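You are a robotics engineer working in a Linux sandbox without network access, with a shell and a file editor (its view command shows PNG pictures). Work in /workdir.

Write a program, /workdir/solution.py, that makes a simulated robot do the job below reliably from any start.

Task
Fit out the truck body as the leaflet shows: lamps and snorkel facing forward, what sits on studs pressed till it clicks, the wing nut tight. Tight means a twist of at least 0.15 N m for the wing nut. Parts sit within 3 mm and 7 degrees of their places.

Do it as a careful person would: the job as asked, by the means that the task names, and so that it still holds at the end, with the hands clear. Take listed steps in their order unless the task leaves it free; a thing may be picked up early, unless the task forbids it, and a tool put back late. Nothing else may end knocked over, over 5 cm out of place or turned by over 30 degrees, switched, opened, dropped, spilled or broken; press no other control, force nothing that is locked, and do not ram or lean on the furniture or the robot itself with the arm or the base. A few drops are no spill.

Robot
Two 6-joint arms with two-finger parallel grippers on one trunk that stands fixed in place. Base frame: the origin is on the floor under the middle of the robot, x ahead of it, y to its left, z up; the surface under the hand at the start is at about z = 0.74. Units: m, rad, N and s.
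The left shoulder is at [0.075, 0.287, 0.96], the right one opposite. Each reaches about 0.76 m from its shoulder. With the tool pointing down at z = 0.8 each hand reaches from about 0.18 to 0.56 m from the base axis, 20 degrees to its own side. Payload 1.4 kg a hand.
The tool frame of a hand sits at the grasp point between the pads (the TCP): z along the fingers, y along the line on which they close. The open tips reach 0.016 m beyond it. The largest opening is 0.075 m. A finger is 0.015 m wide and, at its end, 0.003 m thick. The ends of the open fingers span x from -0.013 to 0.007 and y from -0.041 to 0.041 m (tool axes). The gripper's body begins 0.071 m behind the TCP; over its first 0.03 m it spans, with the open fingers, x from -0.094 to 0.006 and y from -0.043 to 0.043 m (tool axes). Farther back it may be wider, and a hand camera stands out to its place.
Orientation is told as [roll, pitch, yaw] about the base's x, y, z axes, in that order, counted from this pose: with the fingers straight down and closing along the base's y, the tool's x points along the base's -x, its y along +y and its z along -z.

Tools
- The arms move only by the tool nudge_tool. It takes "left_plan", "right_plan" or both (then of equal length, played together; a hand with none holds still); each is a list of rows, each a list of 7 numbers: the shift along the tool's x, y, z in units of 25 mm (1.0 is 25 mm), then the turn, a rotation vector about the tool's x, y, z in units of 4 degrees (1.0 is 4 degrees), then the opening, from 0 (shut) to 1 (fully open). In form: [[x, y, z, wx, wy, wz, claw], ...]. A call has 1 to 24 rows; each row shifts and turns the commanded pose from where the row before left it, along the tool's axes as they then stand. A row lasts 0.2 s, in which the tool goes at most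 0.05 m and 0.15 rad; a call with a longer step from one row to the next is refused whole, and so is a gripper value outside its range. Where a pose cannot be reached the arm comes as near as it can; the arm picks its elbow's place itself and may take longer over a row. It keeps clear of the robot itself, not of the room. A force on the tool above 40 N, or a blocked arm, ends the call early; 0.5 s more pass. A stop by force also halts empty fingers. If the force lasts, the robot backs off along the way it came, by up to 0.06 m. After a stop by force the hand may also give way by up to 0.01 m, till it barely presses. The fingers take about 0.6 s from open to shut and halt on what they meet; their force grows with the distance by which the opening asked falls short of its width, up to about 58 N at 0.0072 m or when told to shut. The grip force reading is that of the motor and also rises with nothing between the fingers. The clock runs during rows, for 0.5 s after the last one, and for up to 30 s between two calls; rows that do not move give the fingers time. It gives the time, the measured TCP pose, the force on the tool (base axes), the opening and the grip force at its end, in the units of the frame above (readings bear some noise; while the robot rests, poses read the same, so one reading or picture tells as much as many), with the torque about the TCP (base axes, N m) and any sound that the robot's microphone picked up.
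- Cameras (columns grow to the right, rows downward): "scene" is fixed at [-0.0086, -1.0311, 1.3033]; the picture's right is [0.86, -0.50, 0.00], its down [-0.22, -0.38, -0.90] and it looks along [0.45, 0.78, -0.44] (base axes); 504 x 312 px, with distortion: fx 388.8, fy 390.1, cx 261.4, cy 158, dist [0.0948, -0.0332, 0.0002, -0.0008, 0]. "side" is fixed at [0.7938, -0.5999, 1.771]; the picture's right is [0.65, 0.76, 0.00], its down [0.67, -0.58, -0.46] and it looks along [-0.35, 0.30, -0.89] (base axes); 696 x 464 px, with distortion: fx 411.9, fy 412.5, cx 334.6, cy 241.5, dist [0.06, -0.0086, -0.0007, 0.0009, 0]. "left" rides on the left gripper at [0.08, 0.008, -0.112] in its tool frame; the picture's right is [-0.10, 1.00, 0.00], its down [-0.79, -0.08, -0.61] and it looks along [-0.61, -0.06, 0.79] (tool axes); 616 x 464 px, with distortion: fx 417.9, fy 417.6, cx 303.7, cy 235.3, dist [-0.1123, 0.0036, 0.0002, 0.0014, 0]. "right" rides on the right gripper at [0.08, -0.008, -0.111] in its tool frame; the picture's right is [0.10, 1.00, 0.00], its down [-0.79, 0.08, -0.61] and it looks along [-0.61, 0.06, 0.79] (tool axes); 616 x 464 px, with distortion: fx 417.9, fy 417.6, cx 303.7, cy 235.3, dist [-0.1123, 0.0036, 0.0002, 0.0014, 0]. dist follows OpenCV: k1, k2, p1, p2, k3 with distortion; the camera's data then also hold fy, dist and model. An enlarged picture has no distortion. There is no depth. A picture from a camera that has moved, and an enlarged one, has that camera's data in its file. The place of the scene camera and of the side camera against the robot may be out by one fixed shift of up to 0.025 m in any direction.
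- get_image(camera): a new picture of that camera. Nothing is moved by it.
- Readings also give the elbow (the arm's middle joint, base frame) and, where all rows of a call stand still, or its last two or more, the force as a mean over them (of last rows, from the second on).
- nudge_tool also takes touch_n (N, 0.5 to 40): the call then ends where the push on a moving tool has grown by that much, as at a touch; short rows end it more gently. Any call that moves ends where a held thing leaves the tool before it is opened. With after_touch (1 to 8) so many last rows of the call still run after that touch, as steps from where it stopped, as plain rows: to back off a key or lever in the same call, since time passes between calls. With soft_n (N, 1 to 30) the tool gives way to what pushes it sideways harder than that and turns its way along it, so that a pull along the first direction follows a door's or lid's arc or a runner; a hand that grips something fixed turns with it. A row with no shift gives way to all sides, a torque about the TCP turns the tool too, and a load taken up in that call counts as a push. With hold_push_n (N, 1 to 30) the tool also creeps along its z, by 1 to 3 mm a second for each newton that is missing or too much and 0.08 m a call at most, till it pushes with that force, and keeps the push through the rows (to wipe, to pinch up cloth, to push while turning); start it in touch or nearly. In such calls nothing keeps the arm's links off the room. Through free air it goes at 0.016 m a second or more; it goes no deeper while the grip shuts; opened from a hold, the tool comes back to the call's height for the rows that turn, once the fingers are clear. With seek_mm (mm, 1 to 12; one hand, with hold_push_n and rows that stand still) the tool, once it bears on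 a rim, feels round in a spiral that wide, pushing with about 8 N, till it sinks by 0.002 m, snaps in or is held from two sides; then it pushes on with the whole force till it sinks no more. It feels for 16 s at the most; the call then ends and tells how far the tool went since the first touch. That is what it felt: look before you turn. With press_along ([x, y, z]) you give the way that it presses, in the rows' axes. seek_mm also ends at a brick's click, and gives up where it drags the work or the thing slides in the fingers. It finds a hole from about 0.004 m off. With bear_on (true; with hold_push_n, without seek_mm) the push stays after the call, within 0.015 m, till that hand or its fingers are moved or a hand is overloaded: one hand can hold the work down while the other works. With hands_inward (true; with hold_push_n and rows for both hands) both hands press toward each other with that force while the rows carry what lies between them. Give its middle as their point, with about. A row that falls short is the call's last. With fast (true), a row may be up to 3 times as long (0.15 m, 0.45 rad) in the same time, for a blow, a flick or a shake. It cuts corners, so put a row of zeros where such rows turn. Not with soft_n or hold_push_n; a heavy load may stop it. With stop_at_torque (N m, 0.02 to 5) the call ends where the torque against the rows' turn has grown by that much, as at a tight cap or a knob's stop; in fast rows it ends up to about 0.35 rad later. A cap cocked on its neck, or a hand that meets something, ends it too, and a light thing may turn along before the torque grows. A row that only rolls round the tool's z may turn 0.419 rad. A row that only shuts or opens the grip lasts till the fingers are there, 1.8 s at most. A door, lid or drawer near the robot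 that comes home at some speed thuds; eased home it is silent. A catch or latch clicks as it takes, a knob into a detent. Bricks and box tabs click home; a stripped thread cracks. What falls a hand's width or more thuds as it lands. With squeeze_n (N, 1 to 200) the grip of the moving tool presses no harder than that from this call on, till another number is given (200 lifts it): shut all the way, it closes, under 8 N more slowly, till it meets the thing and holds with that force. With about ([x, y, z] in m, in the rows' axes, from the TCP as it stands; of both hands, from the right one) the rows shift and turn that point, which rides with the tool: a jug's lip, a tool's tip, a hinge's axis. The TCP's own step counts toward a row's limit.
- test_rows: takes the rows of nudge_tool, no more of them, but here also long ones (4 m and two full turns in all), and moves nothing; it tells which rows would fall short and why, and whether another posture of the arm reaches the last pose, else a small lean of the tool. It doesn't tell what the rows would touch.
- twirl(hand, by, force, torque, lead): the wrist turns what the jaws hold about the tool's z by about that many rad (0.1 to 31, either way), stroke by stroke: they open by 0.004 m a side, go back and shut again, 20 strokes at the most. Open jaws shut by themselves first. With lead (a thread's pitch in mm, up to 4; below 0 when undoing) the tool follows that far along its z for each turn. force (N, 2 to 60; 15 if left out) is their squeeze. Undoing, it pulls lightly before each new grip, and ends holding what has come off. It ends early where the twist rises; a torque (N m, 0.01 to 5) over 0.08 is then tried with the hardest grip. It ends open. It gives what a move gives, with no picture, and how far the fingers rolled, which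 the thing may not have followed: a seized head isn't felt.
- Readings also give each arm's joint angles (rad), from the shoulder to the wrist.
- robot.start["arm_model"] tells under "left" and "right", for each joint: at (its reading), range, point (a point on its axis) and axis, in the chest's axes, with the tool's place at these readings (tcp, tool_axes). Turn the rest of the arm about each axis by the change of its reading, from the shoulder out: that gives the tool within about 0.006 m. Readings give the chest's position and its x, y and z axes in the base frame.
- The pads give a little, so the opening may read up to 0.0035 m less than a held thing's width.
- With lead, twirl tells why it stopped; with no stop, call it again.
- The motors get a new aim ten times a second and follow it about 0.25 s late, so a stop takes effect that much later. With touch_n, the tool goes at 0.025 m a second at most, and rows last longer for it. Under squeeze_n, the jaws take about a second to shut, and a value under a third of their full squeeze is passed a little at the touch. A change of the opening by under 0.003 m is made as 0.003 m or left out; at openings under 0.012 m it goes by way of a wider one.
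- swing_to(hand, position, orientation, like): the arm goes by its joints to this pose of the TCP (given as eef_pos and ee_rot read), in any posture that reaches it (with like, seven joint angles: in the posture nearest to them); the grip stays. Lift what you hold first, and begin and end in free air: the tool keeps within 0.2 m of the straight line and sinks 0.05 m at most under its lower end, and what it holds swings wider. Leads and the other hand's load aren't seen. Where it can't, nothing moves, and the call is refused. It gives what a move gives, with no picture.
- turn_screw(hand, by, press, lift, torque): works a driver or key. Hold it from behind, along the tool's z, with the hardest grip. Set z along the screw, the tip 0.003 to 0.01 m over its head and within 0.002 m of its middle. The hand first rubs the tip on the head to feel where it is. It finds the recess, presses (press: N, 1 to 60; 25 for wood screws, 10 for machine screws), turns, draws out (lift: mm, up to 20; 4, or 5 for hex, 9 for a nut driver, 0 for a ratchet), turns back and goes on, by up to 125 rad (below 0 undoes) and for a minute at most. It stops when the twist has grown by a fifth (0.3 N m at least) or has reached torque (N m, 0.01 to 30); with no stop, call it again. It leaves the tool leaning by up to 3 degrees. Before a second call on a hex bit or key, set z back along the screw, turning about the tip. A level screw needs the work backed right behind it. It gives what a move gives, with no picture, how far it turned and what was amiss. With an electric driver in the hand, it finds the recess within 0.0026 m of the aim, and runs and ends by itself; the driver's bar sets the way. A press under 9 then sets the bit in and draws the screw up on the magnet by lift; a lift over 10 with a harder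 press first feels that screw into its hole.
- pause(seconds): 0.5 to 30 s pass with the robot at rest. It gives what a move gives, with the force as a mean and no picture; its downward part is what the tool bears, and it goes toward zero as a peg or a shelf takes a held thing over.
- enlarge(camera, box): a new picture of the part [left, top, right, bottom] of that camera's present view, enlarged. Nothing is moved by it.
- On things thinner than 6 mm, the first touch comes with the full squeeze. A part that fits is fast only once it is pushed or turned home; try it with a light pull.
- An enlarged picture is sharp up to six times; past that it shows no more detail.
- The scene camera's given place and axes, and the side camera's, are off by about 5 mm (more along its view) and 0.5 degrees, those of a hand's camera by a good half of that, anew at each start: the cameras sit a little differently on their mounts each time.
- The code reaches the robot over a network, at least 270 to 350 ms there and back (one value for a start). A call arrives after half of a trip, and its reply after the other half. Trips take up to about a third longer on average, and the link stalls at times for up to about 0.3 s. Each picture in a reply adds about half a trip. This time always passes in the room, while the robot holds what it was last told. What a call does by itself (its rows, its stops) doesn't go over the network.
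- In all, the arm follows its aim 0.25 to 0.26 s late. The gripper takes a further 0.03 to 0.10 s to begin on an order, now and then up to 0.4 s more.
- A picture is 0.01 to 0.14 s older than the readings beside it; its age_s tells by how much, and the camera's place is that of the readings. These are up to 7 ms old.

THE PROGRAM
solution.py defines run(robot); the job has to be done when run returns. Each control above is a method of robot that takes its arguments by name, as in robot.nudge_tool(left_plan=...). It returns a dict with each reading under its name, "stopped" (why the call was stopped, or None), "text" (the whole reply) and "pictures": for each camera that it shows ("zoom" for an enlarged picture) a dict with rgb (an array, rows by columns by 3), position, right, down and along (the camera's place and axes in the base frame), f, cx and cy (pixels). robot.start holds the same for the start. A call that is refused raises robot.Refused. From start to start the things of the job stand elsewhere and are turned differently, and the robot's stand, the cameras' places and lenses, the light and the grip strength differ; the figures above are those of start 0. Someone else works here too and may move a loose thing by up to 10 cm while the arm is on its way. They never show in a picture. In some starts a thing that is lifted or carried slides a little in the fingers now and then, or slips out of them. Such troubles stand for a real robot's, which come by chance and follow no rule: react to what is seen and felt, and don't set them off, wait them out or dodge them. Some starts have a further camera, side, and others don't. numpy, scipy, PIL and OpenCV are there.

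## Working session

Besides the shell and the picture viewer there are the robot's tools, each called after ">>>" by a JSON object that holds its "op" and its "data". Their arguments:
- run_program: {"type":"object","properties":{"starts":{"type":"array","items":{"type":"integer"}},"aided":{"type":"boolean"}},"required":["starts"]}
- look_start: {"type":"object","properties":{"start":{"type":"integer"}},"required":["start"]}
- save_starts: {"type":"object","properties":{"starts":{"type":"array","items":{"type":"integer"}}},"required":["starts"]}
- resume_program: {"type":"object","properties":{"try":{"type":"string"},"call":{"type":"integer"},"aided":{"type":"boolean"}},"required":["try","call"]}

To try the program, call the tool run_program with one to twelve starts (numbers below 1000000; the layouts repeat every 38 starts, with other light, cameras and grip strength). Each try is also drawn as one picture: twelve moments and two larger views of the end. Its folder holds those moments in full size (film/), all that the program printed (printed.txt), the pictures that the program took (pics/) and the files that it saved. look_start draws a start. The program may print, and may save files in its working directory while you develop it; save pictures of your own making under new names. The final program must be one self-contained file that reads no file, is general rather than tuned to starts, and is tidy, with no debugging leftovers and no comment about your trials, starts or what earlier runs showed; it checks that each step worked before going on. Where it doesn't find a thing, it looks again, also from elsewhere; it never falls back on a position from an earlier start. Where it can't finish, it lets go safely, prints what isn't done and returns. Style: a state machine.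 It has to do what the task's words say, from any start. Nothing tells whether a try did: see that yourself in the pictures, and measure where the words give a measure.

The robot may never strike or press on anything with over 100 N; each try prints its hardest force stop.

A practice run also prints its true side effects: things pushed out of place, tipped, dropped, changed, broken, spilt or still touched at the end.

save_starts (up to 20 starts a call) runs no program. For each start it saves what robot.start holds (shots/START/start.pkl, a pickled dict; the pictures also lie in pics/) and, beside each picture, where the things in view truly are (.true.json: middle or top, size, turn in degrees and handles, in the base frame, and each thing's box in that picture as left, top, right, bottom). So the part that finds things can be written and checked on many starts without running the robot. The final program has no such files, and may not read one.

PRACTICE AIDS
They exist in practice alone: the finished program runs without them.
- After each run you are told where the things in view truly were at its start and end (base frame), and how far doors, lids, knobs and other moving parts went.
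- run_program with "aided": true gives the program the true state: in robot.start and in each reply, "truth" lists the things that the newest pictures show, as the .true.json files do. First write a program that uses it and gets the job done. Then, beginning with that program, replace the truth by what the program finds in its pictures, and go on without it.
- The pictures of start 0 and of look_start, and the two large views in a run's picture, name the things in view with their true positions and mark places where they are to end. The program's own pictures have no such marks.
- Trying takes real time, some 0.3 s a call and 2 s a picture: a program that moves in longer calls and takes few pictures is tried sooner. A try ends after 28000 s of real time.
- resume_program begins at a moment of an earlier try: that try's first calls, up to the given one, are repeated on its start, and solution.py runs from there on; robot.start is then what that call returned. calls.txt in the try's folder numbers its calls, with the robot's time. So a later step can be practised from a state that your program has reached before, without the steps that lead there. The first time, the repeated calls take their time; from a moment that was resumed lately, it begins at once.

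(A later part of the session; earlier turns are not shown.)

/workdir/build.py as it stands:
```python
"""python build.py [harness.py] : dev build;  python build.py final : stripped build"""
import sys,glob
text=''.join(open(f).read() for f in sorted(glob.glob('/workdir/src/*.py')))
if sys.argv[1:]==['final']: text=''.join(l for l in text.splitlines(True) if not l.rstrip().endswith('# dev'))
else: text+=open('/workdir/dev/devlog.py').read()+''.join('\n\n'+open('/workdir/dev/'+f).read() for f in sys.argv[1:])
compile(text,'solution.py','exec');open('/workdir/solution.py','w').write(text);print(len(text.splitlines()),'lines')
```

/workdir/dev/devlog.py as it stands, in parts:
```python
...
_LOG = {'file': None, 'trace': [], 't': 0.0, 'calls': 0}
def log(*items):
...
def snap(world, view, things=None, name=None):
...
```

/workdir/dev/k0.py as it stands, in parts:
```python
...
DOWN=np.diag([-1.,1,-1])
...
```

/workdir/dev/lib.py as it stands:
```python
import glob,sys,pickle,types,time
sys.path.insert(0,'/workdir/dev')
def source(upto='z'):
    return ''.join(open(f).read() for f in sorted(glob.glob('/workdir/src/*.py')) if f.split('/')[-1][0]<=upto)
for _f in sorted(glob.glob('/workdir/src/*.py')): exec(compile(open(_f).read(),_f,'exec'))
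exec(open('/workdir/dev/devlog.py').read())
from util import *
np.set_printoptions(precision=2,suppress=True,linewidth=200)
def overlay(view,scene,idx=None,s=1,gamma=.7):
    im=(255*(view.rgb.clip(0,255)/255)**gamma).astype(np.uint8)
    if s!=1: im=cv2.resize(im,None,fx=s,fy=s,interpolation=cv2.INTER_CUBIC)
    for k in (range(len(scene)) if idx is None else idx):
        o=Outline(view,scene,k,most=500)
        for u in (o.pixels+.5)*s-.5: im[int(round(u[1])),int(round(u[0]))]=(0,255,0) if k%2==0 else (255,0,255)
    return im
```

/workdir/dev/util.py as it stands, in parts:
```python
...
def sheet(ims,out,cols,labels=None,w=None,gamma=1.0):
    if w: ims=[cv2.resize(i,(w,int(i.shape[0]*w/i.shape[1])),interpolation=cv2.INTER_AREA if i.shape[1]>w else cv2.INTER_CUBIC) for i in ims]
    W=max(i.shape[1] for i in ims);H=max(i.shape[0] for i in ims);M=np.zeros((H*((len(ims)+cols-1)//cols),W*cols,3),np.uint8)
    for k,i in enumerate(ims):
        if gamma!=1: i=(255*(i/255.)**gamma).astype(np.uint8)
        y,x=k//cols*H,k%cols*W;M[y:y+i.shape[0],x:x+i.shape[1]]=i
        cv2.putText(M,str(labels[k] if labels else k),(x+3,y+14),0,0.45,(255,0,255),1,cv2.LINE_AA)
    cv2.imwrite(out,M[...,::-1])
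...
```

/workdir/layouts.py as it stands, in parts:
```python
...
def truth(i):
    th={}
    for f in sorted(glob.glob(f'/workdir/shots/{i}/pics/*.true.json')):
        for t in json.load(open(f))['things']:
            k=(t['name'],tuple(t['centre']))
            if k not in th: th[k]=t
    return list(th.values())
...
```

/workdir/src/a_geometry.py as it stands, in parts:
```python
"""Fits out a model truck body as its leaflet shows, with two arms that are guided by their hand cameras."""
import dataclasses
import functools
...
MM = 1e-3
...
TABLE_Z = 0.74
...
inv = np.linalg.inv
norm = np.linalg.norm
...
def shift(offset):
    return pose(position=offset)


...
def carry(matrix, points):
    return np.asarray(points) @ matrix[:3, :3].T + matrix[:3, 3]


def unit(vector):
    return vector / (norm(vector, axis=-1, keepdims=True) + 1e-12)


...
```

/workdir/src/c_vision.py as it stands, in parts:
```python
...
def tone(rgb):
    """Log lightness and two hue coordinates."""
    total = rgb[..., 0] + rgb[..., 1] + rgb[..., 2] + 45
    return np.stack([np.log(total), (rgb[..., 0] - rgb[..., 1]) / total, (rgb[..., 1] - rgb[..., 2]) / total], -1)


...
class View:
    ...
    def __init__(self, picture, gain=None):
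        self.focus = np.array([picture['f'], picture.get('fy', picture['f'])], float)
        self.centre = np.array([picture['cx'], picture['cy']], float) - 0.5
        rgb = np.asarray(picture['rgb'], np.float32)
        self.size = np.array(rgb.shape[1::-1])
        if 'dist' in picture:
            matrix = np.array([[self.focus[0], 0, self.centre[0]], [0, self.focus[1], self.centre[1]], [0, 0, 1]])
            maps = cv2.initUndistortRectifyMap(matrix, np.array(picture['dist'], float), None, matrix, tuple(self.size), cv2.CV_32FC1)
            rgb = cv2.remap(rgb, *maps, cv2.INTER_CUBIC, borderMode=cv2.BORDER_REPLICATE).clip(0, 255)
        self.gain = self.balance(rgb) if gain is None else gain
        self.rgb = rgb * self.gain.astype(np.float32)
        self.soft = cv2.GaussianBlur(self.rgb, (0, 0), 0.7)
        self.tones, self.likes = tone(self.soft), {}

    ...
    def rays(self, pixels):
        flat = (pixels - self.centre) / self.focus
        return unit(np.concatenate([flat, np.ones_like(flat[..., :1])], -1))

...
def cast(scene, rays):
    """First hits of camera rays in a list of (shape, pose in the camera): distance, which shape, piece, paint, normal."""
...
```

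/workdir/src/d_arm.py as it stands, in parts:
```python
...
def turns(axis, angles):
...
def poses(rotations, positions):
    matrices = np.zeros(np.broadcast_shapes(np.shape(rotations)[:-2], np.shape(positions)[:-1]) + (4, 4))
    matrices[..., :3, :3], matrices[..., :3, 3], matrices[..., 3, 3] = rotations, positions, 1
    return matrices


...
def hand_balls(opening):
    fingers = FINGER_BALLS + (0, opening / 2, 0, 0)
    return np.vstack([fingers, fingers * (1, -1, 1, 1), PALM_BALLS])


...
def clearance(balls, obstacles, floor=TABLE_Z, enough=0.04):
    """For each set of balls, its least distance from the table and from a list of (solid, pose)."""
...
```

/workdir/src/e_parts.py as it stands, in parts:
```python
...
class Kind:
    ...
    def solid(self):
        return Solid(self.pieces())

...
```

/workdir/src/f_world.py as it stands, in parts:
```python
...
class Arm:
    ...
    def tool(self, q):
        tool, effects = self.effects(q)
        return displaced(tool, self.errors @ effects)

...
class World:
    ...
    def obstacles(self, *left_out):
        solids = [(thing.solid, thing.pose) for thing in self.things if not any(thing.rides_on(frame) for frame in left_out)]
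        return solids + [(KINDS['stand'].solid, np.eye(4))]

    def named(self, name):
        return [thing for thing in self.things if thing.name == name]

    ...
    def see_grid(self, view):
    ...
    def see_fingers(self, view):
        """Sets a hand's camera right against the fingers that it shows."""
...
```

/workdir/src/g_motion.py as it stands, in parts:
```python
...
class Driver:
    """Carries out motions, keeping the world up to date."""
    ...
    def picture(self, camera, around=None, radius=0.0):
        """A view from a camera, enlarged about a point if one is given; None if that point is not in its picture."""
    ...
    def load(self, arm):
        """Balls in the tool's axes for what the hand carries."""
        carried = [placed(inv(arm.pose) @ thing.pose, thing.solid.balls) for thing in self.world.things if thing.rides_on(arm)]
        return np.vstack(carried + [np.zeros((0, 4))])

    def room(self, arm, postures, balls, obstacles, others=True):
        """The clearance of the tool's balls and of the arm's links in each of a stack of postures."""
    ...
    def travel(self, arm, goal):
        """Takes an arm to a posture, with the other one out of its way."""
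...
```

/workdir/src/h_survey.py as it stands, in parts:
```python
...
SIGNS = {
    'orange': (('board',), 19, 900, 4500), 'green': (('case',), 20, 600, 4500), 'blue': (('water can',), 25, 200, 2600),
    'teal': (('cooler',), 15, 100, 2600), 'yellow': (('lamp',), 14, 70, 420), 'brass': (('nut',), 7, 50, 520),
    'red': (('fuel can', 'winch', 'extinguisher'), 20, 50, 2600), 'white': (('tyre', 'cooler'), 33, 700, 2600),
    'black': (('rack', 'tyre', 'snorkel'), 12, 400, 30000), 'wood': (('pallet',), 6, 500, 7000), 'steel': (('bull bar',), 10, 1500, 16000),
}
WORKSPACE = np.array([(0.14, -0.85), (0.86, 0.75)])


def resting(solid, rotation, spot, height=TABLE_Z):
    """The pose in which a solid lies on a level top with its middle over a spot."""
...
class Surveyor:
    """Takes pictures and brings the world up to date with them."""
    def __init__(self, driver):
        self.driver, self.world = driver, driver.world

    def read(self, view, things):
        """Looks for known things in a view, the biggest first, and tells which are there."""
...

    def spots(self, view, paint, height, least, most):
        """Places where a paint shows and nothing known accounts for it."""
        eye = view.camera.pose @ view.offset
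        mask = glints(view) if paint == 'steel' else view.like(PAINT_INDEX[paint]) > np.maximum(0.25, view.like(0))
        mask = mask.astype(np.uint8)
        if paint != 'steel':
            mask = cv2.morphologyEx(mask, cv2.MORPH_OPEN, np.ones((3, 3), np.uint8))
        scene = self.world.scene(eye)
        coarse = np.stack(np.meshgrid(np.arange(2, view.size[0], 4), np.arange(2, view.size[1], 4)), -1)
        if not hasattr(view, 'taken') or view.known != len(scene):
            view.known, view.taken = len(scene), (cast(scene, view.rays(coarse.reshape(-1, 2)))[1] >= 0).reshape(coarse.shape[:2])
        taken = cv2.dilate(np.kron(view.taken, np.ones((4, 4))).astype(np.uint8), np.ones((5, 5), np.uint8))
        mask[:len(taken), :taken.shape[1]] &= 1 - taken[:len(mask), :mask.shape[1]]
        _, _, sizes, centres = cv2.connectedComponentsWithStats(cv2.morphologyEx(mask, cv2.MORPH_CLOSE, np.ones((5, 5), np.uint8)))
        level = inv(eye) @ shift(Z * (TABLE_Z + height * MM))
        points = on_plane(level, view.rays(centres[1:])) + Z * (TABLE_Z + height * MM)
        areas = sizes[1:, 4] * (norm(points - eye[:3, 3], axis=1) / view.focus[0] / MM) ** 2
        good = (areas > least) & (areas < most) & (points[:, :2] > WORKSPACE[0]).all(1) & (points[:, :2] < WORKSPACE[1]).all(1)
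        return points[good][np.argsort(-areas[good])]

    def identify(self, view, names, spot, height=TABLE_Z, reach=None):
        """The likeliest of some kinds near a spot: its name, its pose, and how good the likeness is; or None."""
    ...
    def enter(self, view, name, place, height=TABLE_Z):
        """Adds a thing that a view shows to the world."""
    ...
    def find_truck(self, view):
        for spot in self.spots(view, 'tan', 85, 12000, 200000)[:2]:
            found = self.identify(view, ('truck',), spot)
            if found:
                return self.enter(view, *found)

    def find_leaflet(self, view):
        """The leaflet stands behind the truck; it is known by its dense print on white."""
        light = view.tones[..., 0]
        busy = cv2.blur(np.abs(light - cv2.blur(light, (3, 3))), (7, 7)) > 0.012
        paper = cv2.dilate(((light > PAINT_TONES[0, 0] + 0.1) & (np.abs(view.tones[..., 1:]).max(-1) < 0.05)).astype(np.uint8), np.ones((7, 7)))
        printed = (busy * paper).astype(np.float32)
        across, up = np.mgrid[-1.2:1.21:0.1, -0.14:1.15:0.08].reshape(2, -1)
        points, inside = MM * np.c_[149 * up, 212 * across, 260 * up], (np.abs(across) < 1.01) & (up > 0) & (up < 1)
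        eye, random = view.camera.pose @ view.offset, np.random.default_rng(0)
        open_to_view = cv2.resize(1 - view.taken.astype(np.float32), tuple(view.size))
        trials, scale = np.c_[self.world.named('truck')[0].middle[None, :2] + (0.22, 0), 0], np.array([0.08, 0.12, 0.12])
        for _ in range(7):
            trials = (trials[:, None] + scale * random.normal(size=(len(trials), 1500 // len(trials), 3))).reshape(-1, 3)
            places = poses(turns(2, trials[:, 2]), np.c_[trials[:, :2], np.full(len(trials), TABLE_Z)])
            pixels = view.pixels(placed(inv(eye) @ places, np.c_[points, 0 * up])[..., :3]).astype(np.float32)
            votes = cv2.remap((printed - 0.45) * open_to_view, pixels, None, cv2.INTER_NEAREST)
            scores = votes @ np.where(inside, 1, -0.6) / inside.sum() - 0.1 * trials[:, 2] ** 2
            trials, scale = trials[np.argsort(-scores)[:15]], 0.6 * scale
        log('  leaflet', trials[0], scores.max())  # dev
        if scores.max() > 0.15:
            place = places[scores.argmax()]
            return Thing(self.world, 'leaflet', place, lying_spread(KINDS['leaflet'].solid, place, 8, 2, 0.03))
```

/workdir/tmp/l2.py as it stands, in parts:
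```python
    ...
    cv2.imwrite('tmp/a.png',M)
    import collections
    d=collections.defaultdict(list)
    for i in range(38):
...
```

View /workdir/tmp/a.png

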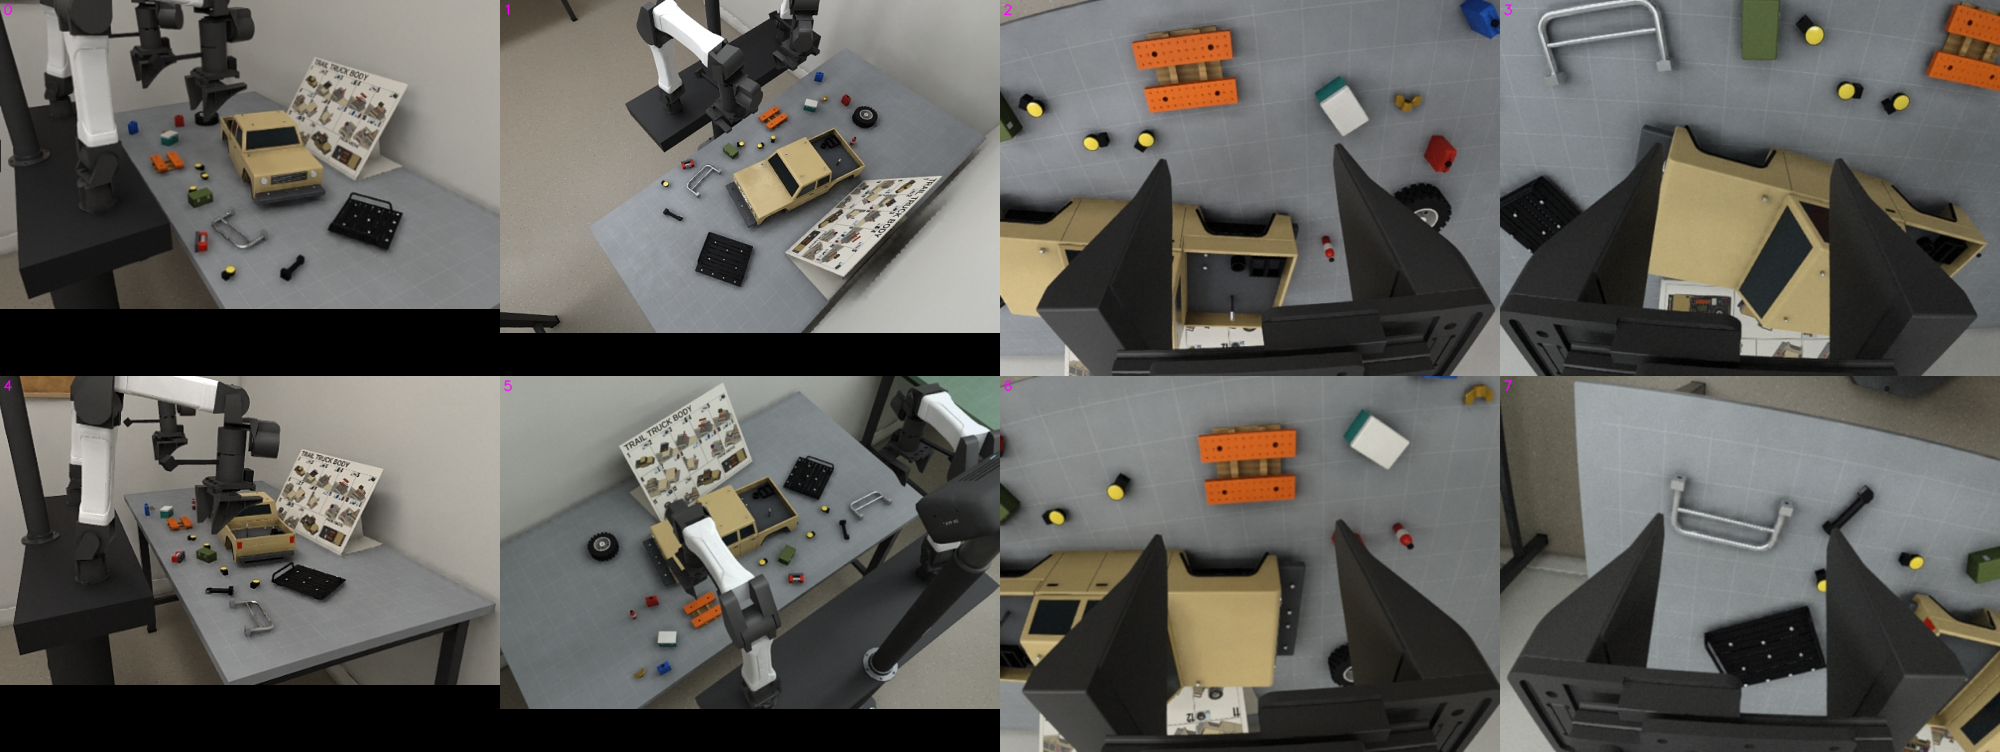

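View /workdir/tmp/lay.png

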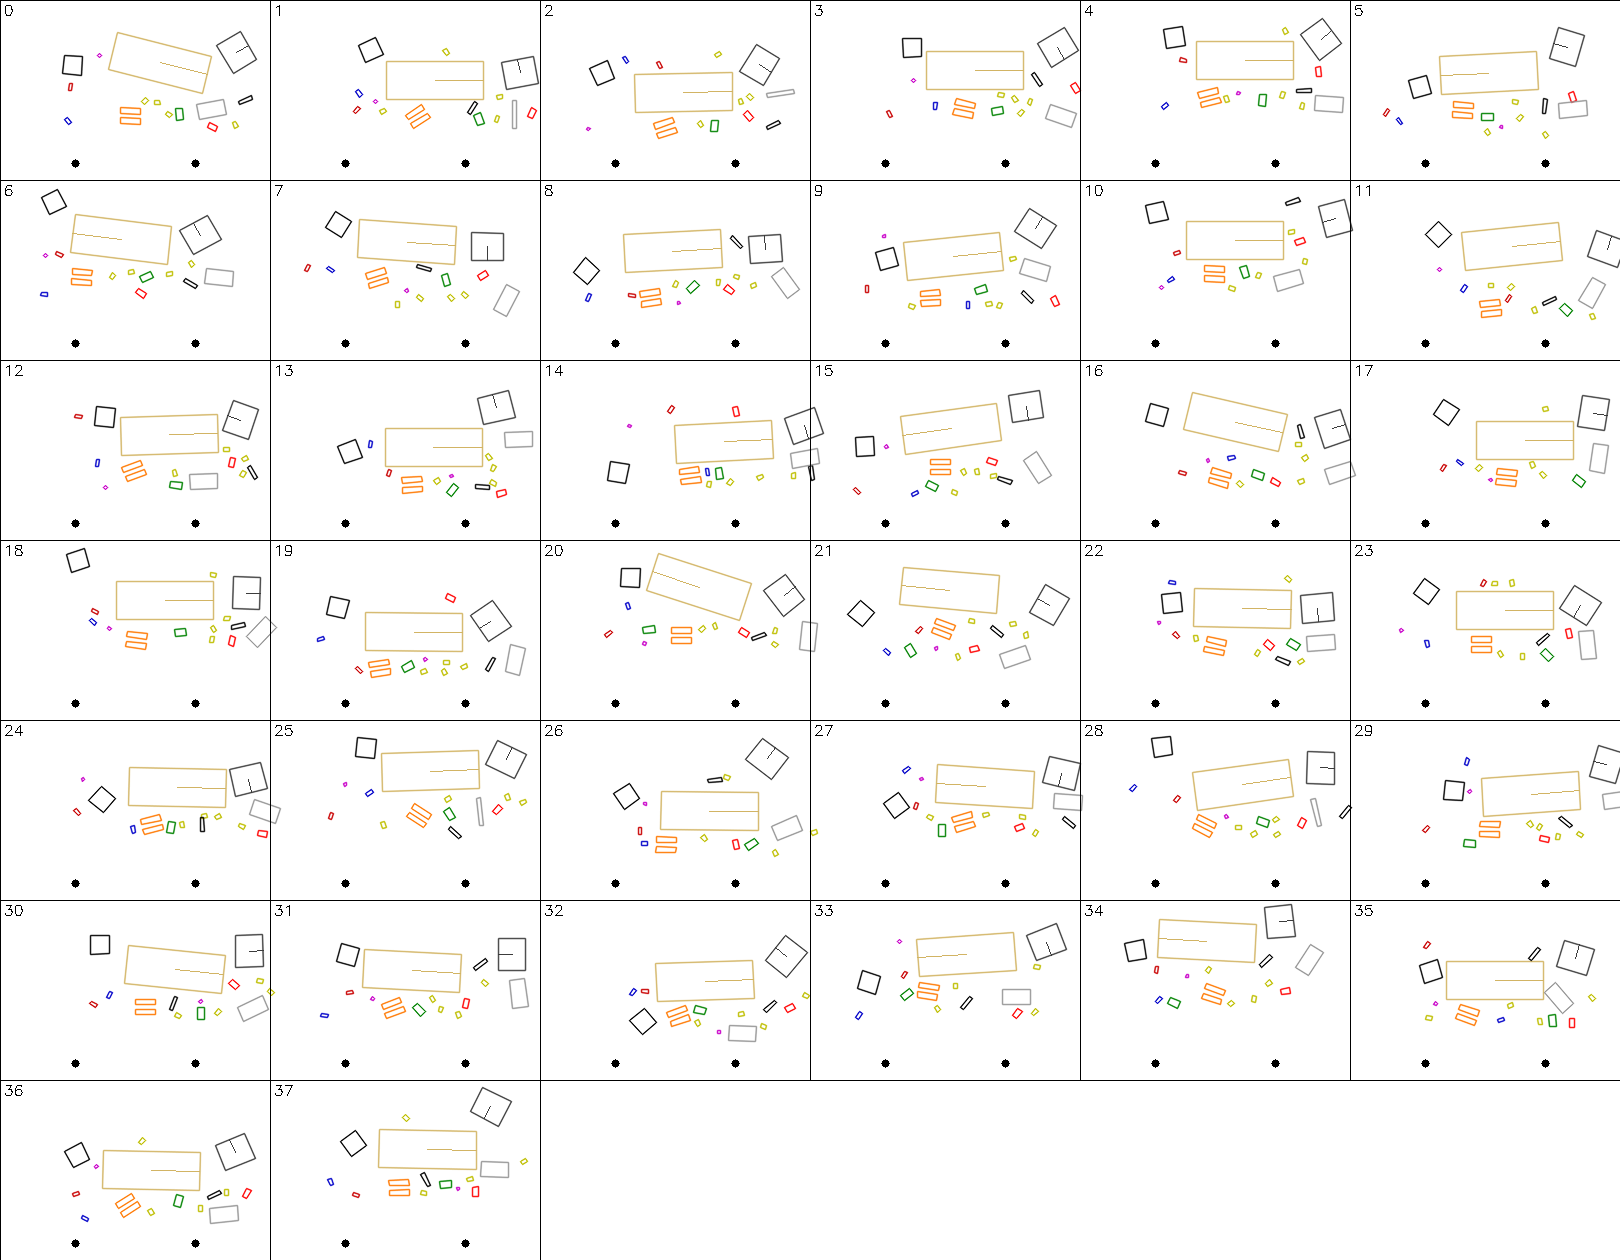

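```bash
cd /workdir; python - <<'E'
import re
p='src/h_survey.py';s=open(p).read()
s=s.replace("""WORKSPACE = np.array([(0.14, -0.85), (0.86, 0.75)])
""","""WORKSPACE = np.array([(0.14, -0.85), (0.86, 0.75)])
NEEDED = collections.Counter([name for name, _, _ in JOB] + ['truck', 'pallet'])
PALLET_Z = TABLE_Z + 12 * MM
""")
s=s.replace("""        self.driver, self.world = driver, driver.world
""","""        self.driver, self.world, self.random = driver, driver.world, np.random.default_rng(0)
""")
s+='''
    def missing(self):
        return [name for name, count in NEEDED.items() if len(self.world.named(name)) < count]

    def discover(self, view):
        """Looks closely at each spot in a view that may be a missing thing."""
        if 'truck' in self.missing() and not self.find_truck(view):
            return
        for paint, (names, *limits) in SIGNS.items():
            tried = []
            while set(names) & set(self.missing()) and len(tried) < 5:
                spots = [spot for spot in self.spots(view, paint, *limits) if all(norm(spot - old) > 0.012 for old in tried)]
                if not spots:
                    break
                tried.append(spots[0])
                wanted = [name for name in names if name in self.missing()]
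                close = self.driver.picture(view.camera, spots[0], 0.015 + 1.3 * max(KINDS[name].solid.radius for name in wanted))
                height = PALLET_Z if paint == 'orange' else TABLE_Z
                found = self.identify(close, names, spots[0], height)
                if found and found[0] in wanted:
                    self.enter(close, *found, height)
                snap(self.world, close)  # dev

    def sights(self, arm, postures, points):
        """For each posture, how well the hand's camera would show each of some points, 0 to 1."""
        camera = self.world.cameras[arm.hand]
        eyes = arm.tool(postures) @ camera.local
        local = (points - eyes[:, None, :3, 3]) @ eyes[:, :3, :3]
        pixels, distance = camera.pixels(local), norm(local, axis=-1)
        shown = (local[..., 2] > 0.05) & ((pixels > 45) & (pixels < camera.size - 45)).all(-1)
        hand = [(PALM, inv(camera.local))] + [(shape, inv(camera.local) @ shift(side * Y * (arm.width / 2 - 0.004))) for shape, side in zip(FINGERS, SIDES)]
        shown[shown] = (cast(hand, unit(local[shown]))[1] < 0) & (cast(hand, unit(local[shown]) + 0.07 * Y)[1] < 0)
        rows, columns = np.nonzero(shown)
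        rising = unit(eyes[rows, :3, 3] - points[columns])
        ray = points[columns, None] + rising[:, None] * np.arange(0.012, 0.25, 0.025)[:, None]
        big = [(thing.solid, thing.pose) for thing in self.world.things if thing.name in ('truck', 'leaflet')]
        shown[rows, columns] = (clearance(np.concatenate([ray, 0 * ray[..., :1]], -1), big, 0, 0.005) > 0.004) & (rising[:, 2] > 0.5)
        return shown * np.clip(0.45 / distance, 0, 1)

    def vantage(self, arm, points, weights):
        """A posture high over the table from which the hand's camera shows the most of some points, and how well it does."""
        swivel, out, height, lean, roll = self.random.uniform((-1.3, 0.12, 0.96, -0.6, -1.5), (1.3, 0.55, 1.12, 0.35, 1.5), (260, 5)).T
        spots = SHOULDERS[arm.hand] * (1, 1, 0) + np.c_[out * np.cos(swivel), out * np.sin(swivel), height]
        postures, margins = arm.posture(poses(turns(2, swivel) @ turns(1, lean) @ DOWN @ turns(2, roll), spots))
        postures = postures[(margins > 0.08) & (np.abs(spots[:, 1]) < 0.7) & (spots[:, 1] * SHOULDERS[arm.hand][1] > -0.02)]
        postures = postures[self.driver.room(arm, postures, hand_balls(OPEN), self.world.obstacles(arm), False) > 0.039]
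        sights = self.sights(arm, postures, points)
        best = (sights @ weights / (3 + norm(postures - arm.q, axis=1))).argmax()
        return postures[best], sights[best]

    def scan(self, points, weights, most):
        """Takes the hands' cameras round to show some points till nothing is missing."""
        for _ in range(most):
            if not self.missing() or weights.max() < 0.1:
                return
            options = [(arm, *self.vantage(arm, points, weights)) for arm in self.world.arms.values() if arm.held is None]
            arm, posture, sight = max(options, key=lambda option: option[2] @ weights)
            log('scan', arm.hand, posture, sight @ weights, weights.sum(), self.missing())  # dev
            weights = weights * (1 - 0.85 * sight)
            try:
                self.driver.travel(arm, posture)
            except Trouble as trouble:
                log('  trouble', trouble)  # dev
                continue
            self.take_in(self.driver.picture(self.world.cameras[arm.hand]))
            if 'truck' in self.missing() or not self.world.named('leaflet'):
                self.overview()

    def take_in(self, view):
        if view.camera.parent is not None:
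            self.world.see_grid(view)
        self.read(view, self.world.things)
        self.discover(view)
        snap(self.world, view)  # dev

    def overview(self):
        """Looks for the truck and the leaflet with the fixed cameras."""
        for camera in self.world.cameras.values():
            if camera.parent is None:
                view = self.driver.picture(camera)
                if self.world.named('truck'):
                    self.world.see(view, self.world.named('truck')[0])
                if (self.world.named('truck') or self.find_truck(view)) and not self.world.named('leaflet'):
                    self.find_leaflet(view)
                snap(self.world, view)  # dev

    def survey(self):
        self.overview()
        for hand in HANDS:
            view = self.driver.picture(self.world.cameras[hand])
            self.world.see_fingers(view)
            self.take_in(view)
        cells = np.mgrid[0.19:0.8:0.05, -0.75:0.6:0.05, TABLE_Z + 0.01:1:1].reshape(3, -1).T
        self.scan(cells, np.exp(-0.5 * (((cells[:, :2] - (0.38, -0.1)) / (0.25, 0.5)) ** 2).sum(1)), 24)
'''
s=s.replace("""        scene = self.world.scene(eye)
        coarse = np.stack(np.meshgrid(np.arange(2, view.size[0], 4), np.arange(2, view.size[1], 4)), -1)
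        if not hasattr(view, 'taken') or view.known != len(scene):
            view.known, view.taken = len(scene), (cast(scene, view.rays(coarse.reshape(-1, 2)))[1] >= 0).reshape(coarse.shape[:2])
        taken = cv2.dilate(np.kron(view.taken, np.ones((4, 4))).astype(np.uint8), np.ones((5, 5), np.uint8))
        mask[:len(taken), :taken.shape[1]] &= 1 - taken[:len(mask), :mask.shape[1]]
""","""        mask &= 1 - self.taken(view)
""")
s=s.replace("""    def spots(self, view""",'''    def taken(self, view):
        """The pixels of a view that known things, the hands and the robot's stand account for."""
        eye = view.camera.pose @ view.offset
        scene = self.world.scene(eye) + [(KINDS['stand'].solid, inv(eye))]
        if view.taken[0] != len(scene):
            coarse = np.stack(np.meshgrid(np.arange(1.5, view.size[0], 4), np.arange(1.5, view.size[1], 4)), -1)
            hits = (cast(scene, view.rays(coarse.reshape(-1, 2)))[1] >= 0).reshape(coarse.shape[:2]).astype(np.uint8)
            view.taken = len(scene), cv2.dilate(cv2.resize(hits, tuple(view.size), interpolation=cv2.INTER_NEAREST), np.ones((7, 7), np.uint8))
        return view.taken[1]

    def spots(self, view''')
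s=s.replace("cv2.resize(1 - view.taken.astype(np.float32), tuple(view.size))","1 - self.taken(view).astype(np.float32)")
open(p,'w').write(s)
p='src/c_vision.py';s=open(p).read()
s=s.replace("self.tones, self.likes = tone(self.soft), {}","self.tones, self.likes, self.taken = tone(self.soft), {}, (0, None)")
open(p,'w').write(s)
p='src/a_geometry.py';s=open(p).read()
s=s.replace("import dataclasses","import collections\nimport dataclasses")
open(p,'w').write(s)
E
cat > dev/e5.py <<'E'
def dump(world, name='world.pkl'):
    pickle.dump([(t.name, t.pose) for t in world.things], open(name, 'wb'))
    pickle.dump(_LOG['trace'], open('trace.pkl', 'wb'))


def run(robot):
    import traceback
    world = World(robot.start); driver = Driver(robot, world); surveyor = Surveyor(driver); t0 = time.process_time()
    try:
        surveyor.survey()
    except Exception:
        print(traceback.format_exc()[-900:])
    print('missing', surveyor.missing(), 't', _LOG['t'], 'cpu', round(time.process_time() - t0), 'pics', _LOG['calls'])
    dump(world)
E
python build.py e5.py
```

```text
1764 lines
```

>>> {"op": "run_program", "data": {"starts": [0,6]}}

```text
start 0: the program ran to its end; ended at 126 s after 38 calls; force stops 0; side effects: none; picture: runs/016_start0/film.png
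truly, at the start (base frame, m): truck body middle [0.56, -0.126, 0.818], turned -104.0 degrees; fuel can middle [0.44, 0.321, 0.763], turned -100.0 degrees; water can middle [0.27, 0.335, 0.763], turned -54.0 degrees; model extinguisher middle [0.596, 0.177, 0.763], turned -40.0 degrees; spare tyre middle [0.549, 0.311, 0.757], turned -94.0 degrees; roof rack middle [0.612, -0.508, 0.756], turned -59.0 degrees; spot lamp middle [0.303, -0.168, 0.747], turned -122.0 degrees; spot lamp middle [0.371, -0.049, 0.747], turned -43.0 degrees; spot lamp middle [0.251, -0.501, 0.747], turned -157.0 degrees; spot lamp middle [0.362, -0.111, 0.747], turned 95.0 degrees; recovery board middle [0.27, 0.024, 0.756], turned -92.0 degrees; recovery board middle [0.32, 0.022, 0.756], turned -92.0 degrees; cargo case middle [0.304, -0.221, 0.754], turned 5.0 degrees; snorkel middle [0.374, -0.552, 0.748], turned 111.0 degrees; winch middle [0.239, -0.387, 0.751], turned -24.0 degrees; bull bar middle [0.328, -0.382, 0.748], turned -170.0 degrees
truly, at the end (base frame, m): truck body middle [0.56, -0.126, 0.818], turned -104.0 degrees; fuel can middle [0.44, 0.321, 0.763], turned -100.0 degrees; water can middle [0.27, 0.335, 0.763], turned -54.0 degrees; model extinguisher middle [0.596, 0.177, 0.763], turned -40.0 degrees; spare tyre middle [0.549, 0.311, 0.757], turned -94.0 degrees; roof rack middle [0.612, -0.508, 0.756], turned -59.0 degrees; spot lamp middle [0.303, -0.168, 0.747], turned -122.0 degrees; spot lamp middle [0.371, -0.049, 0.747], turned -43.0 degrees; spot lamp middle [0.251, -0.501, 0.747], turned -157.0 degrees; spot lamp middle [0.362, -0.111, 0.747], turned 95.0 degrees; recovery board middle [0.27, 0.024, 0.756], turned -92.0 degrees; recovery board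 middle [0.32, 0.022, 0.756], turned -92.0 degrees; cargo case middle [0.304, -0.221, 0.754], turned 5.0 degrees; snorkel middle [0.374, -0.552, 0.748], turned 111.0 degrees; winch middle [0.239, -0.387, 0.751], turned -24.0 degrees; bull bar middle [0.328, -0.382, 0.748], turned -170.0 degrees
missing [] t 125.0 cpu 100 pics 34

start 6: the program ran to its end; ended at 118 s after 36 calls; force stops 0; side effects: none; picture: runs/016_start6/film.png
truly, at the start (base frame, m): truck body middle [0.577, 0.069, 0.818], turned 83.0 degrees; fuel can middle [0.501, 0.378, 0.763], turned -23.0 degrees; water can middle [0.304, 0.453, 0.763], turned -5.0 degrees; model extinguisher middle [0.496, 0.446, 0.763], turned 46.0 degrees; spare tyre middle [0.764, 0.407, 0.757], turned -154.0 degrees; roof rack middle [0.599, -0.328, 0.756], turned 29.0 degrees; spot lamp middle [0.393, 0.112, 0.747], turned 141.0 degrees; spot lamp middle [0.406, -0.173, 0.747], turned -83.0 degrees; spot lamp middle [0.457, -0.282, 0.747], turned -144.0 degrees; spot lamp middle [0.417, 0.018, 0.747], turned -81.0 degrees; recovery board middle [0.364, 0.267, 0.756], turned -94.0 degrees; recovery board middle [0.414, 0.264, 0.756], turned -94.0 degrees; cargo case middle [0.39, -0.058, 0.754], turned -65.0 degrees; snorkel middle [0.356, -0.278, 0.748], turned -121.0 degrees; winch middle [0.309, -0.03, 0.751], turned 145.0 degrees; bull bar middle [0.387, -0.421, 0.748], turned -5.0 degrees
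truly, at the end (base frame, m): truck body middle [0.577, 0.069, 0.818], turned 83.0 degrees; fuel can middle [0.501, 0.378, 0.763], turned -23.0 degrees; water can middle [0.304, 0.453, 0.763], turned -5.0 degrees; model extinguisher middle [0.496, 0.446, 0.763], turned 46.0 degrees; spare tyre middle [0.764, 0.407, 0.757], turned -154.0 degrees; roof rack middle [0.599, -0.328, 0.756], turned 29.0 degrees; spot lamp middle [0.393, 0.112, 0.747], turned 141.0 degrees; spot lamp middle [0.406, -0.173, 0.747], turned -83.0 degrees; spot lamp middle [0.457, -0.282, 0.747], turned -144.0 degrees; spot lamp middle [0.417, 0.018, 0.747], turned -81.0 degrees; recovery board middle [0.364, 0.267, 0.756], turned -94.0 degrees; recovery board middle [0.414, 0.264, 0.756], turned -94.0 degrees; cargo case middle [0.39, -0.058, 0.754], turned -65.0 degrees; snorkel middle [0.356, -0.278, 0.748], turned -121.0 degrees; winch middle [0.309, -0.03, 0.751], turned 145.0 degrees; bull bar middle [0.387, -0.421, 0.748], turned -5.0 degrees
missing [] t 114.0 cpu 94 pics 31
```

```bash
cd /workdir; cat > dev/chk.py <<'E'
"""chk.py run-folder... : compare world.pkl with the layout's truth"""
from lib import *
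sys.path.insert(0,'/workdir')
from layouts import truth
NM={'truck body':'truck','fuel can':'fuel can','water can':'water can','model extinguisher':'extinguisher','spare tyre':'tyre','roof rack':'rack','spot lamp':'lamp','recovery board':'board','cargo case':'case','snorkel':'snorkel','winch':'winch','bull bar':'bull bar'}
for d in sys.argv[1:]:
    i=int(d.rstrip('/').split('start')[-1])%38;W=pickle.load(open(d+'/world.pkl','rb'));out=[]
    for t in truth(i):
        n=NM[t['name']];c=[(carry(p,KINDS[n].solid.middle)-t['centre'],p) for m,p in W if m==n]
        if not c: out.append(n+' NONE');continue
        e,p=min(c,key=lambda c:norm(c[0]));ax=1 if abs(p[2,0])>.7 else 0
        yaw=np.arctan2(p[1,ax],p[0,ax])/DEG-90*ax;f=360/KINDS[n].folds
        out.append(f"{n[:5]} {e[0]*1e3:.0f},{e[1]*1e3:.0f},{(yaw-t['yaw']+f/2)%f-f/2:.0f}")
    print(d,' | '.join(out))
E
cat > dev/sh.py <<'E'
"""sh.py folder first last [cols] [w]: sheet of snaps"""
import sys,glob;sys.path.insert(0,'/workdir/dev')
from util import *
d=sys.argv[1];fs=sorted(glob.glob(d+'/v*.jpg'));num=lambda f:int(f.split('/')[-1][1:].split('_')[0])
want=[]
for p in sys.argv[2].split(','):
    a,_,b=p.partition('-');want+=range(int(a),int(b or a)+1)
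fs=[f for k in want for f in fs if num(f)==k]
sheet([cv2.imread(f)[...,::-1] for f in fs],'/workdir/tmp/a.png',int(sys.argv[3]) if sys.argv[3:] else 5,[f.split('/')[-1][1:-4] for f in fs],w=int(sys.argv[4]) if sys.argv[4:] else 380)
E
export OMP_NUM_THREADS=1; python dev/chk.py runs/016_*; grep -v "   see\|->" runs/016_start0/log.txt | cut -c1-190; python dev/sh.py runs/016_start0 1-34 6 330
```

```text
runs/016_start0 truck -3,4,0 | fuel  -3,5,0 | water -3,5,-0 | extin -3,4,-7 | tyre -4,5,-3 | rack 242,679,54 | lamp -3,4,-7 | lamp -4,4,-6 | lamp -4,4,-7 | lamp -4,4,-6 | board -4,4,-0 | board -4,4,-0 | case -3,4,-0 | snork 456,196,71 | winch -4,5,1 | bull  -6,13,0
runs/016_start6 truck -4,1,-0 | fuel  -3,0,0 | water -4,1,0 | extin -4,0,-5 | tyre -5,0,2 | rack 317,631,-31 | lamp -4,1,-6 | lamp -3,0,-6 | lamp -3,1,-6 | lamp -3,1,-6 | board -4,1,0 | board -4,0,0 | case -3,-0,-0 | snork -3,0,0 | winch -3,1,1 | bull  -7,8,1
   0.0   identify scene ('truck',) [0.53 -0.19 0.82] ('truck', np.float64(114391.27312639724), np.float64(0.6334682908168151), np.float32(1.6957244), array([ 0.54550718, -0.12004976,  0.8276
   0.0   leaflet [0.73 -0.11 -0.03] 0.46
   0.0    finger left 0.82 0.19 4.81
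   0.0    finger left 0.82 0.19 3.16
   0.0   identify left ('board',) [0.27 0.03 0.76] ('board', np.float64(8665.904035342965), np.float64(0.8144718516394188), np.float32(2.1993284), array([0.26633021, 0.02778516, 0.75569514])
   0.0   identify left ('board',) [0.31 0.03 0.76] ('board', np.float64(8135.521040851328), np.float64(0.8383615918320022), np.float32(2.1167986), array([0.31627508, 0.02581434, 0.75584656])
   0.0   identify left ('water can',) [0.27 0.33 0.77] ('water can', np.float64(3978.316098815415), np.float64(0.8276979334686212), np.float32(1.9956965), array([0.26727005, 0.34049949, 0.76
   0.0   identify left ('cooler',) [0.33 0.18 0.76] ('cooler', np.float64(3387.039766773495), np.float64(0.8601276715471492), np.float32(0.9731415), array([0.35349824, 0.191635  , 0.75818866
   0.0   identify left ('lamp',) [0.30 -0.16 0.75] ('lamp', np.float64(1945.2614444218702), np.float64(0.7965932739939182), np.float32(1.979429), array([ 0.29933436, -0.16377176,  0.74739615
   0.0   identify left ('lamp',) [0.36 -0.11 0.75] ('lamp', np.float64(1866.9418516122153), np.float64(0.7845936523945656), np.float32(2.0373266), array([ 0.35829432, -0.10690907,  0.7472397
   0.0   identify left ('lamp',) [0.36 -0.04 0.75] ('lamp', np.float64(1696.6010532412595), np.float64(0.7920471955772432), np.float32(2.011539), array([ 0.36738721, -0.0451674 ,  0.74705775
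   0.0   identify left ('lamp',) [0.29 0.01 0.75] ('lamp', np.float64(-53.32910394492929), np.float64(0.17000848682826566), np.float32(0.39875308), array([0.29647188, 0.00712655, 0.74707643]
   0.0   identify left ('lamp',) [0.29 0.04 0.75] ('lamp', np.float64(-58.336534640372655), np.float64(0.20853079510972716), np.float32(0.2672139), array([0.29790505, 0.04010827, 0.74683063]
   0.0   identify left ('nut',) [0.25 0.03 0.75] ('nut', np.float64(282.33203952907746), np.float64(0.5447928314096006), np.float32(1.2106996), array([0.25732865, 0.0291909 , 0.74622194]))
   0.0   identify left ('fuel can', 'winch', 'extinguisher') [0.44 0.33 0.76] ('fuel can', np.float64(4004.588296352055), np.float64(0.8351875505677748), np.float32(1.9754488), array([0.4376
   0.0   identify left ('fuel can', 'winch', 'extinguisher') [0.61 0.18 0.76] ('extinguisher', np.float64(1144.0587529302406), np.float64(0.7225132548951142), np.float32(1.112902), array([0.
   0.0   identify left ('rack', 'tyre', 'snorkel') [0.53 0.33 0.75] ('tyre', np.float64(7517.3613134297375), np.float64(0.7654673187437518), np.float32(1.5165653), array([0.54486195, 0.31502
   0.0   identify left ('rack', 'tyre', 'snorkel') [0.79 0.17 0.75] ('rack', np.float64(7614.186465600843), np.float64(0.7411200470199596), np.float32(1.4184898), array([0.85273578, 0.170836
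   0.0   identify left ('rack', 'tyre', 'snorkel') [0.51 0.04 0.75] ('rack', np.float64(4165.716892908188), np.float64(0.3280638282593896), np.float32(1.0804051), array([0.56778465, 0.029423
   0.0   identify left ('rack', 'tyre', 'snorkel') [0.44 -0.24 0.75] ('rack', np.float64(4481.518715875916), np.float64(0.382359819109955), np.float32(1.6871139), array([ 0.51628106, -0.2819
   0.0   identify left ('pallet',) [0.29 0.03 0.75] ('pallet', np.float64(3541.5384626556324), np.float64(0.6068028290725258), np.float32(1.5682024), array([0.28111153, 0.02272968, 0.7462042
   0.0    finger right 0.80 0.18 6.65
   0.0    finger right 0.77 0.16 23.39
   0.0    grid right 0.88 1072.48 3.20
   0.0   identify right ('case',) [0.30 -0.22 0.76] ('case', np.float64(5686.568172598779), np.float64(0.8733593533395035), np.float32(2.0249424), array([ 0.30060789, -0.21672667,  0.7540527
   0.0   identify right ('rack', 'tyre', 'snorkel') [0.57 -0.50 0.75] ('rack', np.float64(23384.29242690852), np.float64(0.6071588602751915), np.float32(2.0253425), array([ 0.60990923, -0.50
   0.0   identify right ('rack', 'tyre', 'snorkel') [0.83 0.33 0.75] ('rack', np.float64(2235.401499587254), np.float64(0.6313018757706589), np.float32(1.3671936), array([0.84369536, 0.24796
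   0.0   identify right ('rack', 'tyre', 'snorkel') [0.52 0.07 0.75] ('tyre', np.float64(2487.016664449394), np.float64(0.3462511477337169), np.float32(1.4263544), array([0.5528793 , 0.07539
   0.0   identify right ('rack', 'tyre', 'snorkel') [0.44 -0.23 0.75] ('snorkel', np.float64(1889.3667268499933), np.float64(0.35998785172982445), np.float32(1.8365694), array([ 0.45249583, 
   0.0   identify right ('rack', 'tyre', 'snorkel') [0.82 -0.35 0.75] ('snorkel', np.float64(1015.6321770960204), np.float64(0.5542792195444707), np.float32(1.7398009), array([ 0.82962486, -
   0.0   identify right ('bull bar',) [0.32 -0.38 0.75] ('bull bar', np.float64(2157.6481024789273), np.float64(0.5216284511532838), np.float32(0.4808211), array([ 0.32138255, -0.36905534,  
   0.0 scan left [-0.62 -0.73 2.05 1.44 1.80 -0.83] 49.91 197.79 ['lamp', 'winch']
 108.5    grid left 0.89 1799.24 5.67
 108.5   identify left ('lamp',) [0.36 0.27 0.75] ('lamp', np.float64(-376.9315048061607), np.float64(0.2943382721920837), np.float32(-0.51897424), array([0.35682843, 0.27853002, 0.74713453]
 108.5   identify left ('lamp',) [0.36 0.29 0.75] ('lamp', np.float64(-392.5505752064803), np.float64(0.28512048016112956), np.float32(-0.5185506), array([0.36377903, 0.27892382, 0.74690083]
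 108.5   identify left ('fuel can', 'winch', 'extinguisher') [0.24 -0.36 0.76] ('winch', np.float64(2850.939695601758), np.float64(0.7404831758143516), np.float32(1.04545), array([ 0.2353231
 108.5 scan right [-0.48 -0.26 1.99 1.42 1.60 0.90] 28.17 155.37 ['lamp']
 125.0    grid right 0.84 1290.36 4.42
 125.0   identify right ('lamp',) [0.25 -0.50 0.75] ('lamp', np.float64(1651.9870132905837), np.float64(0.7828810465543304), np.float32(1.8402678), array([ 0.24687175, -0.49740727,  0.747292
```

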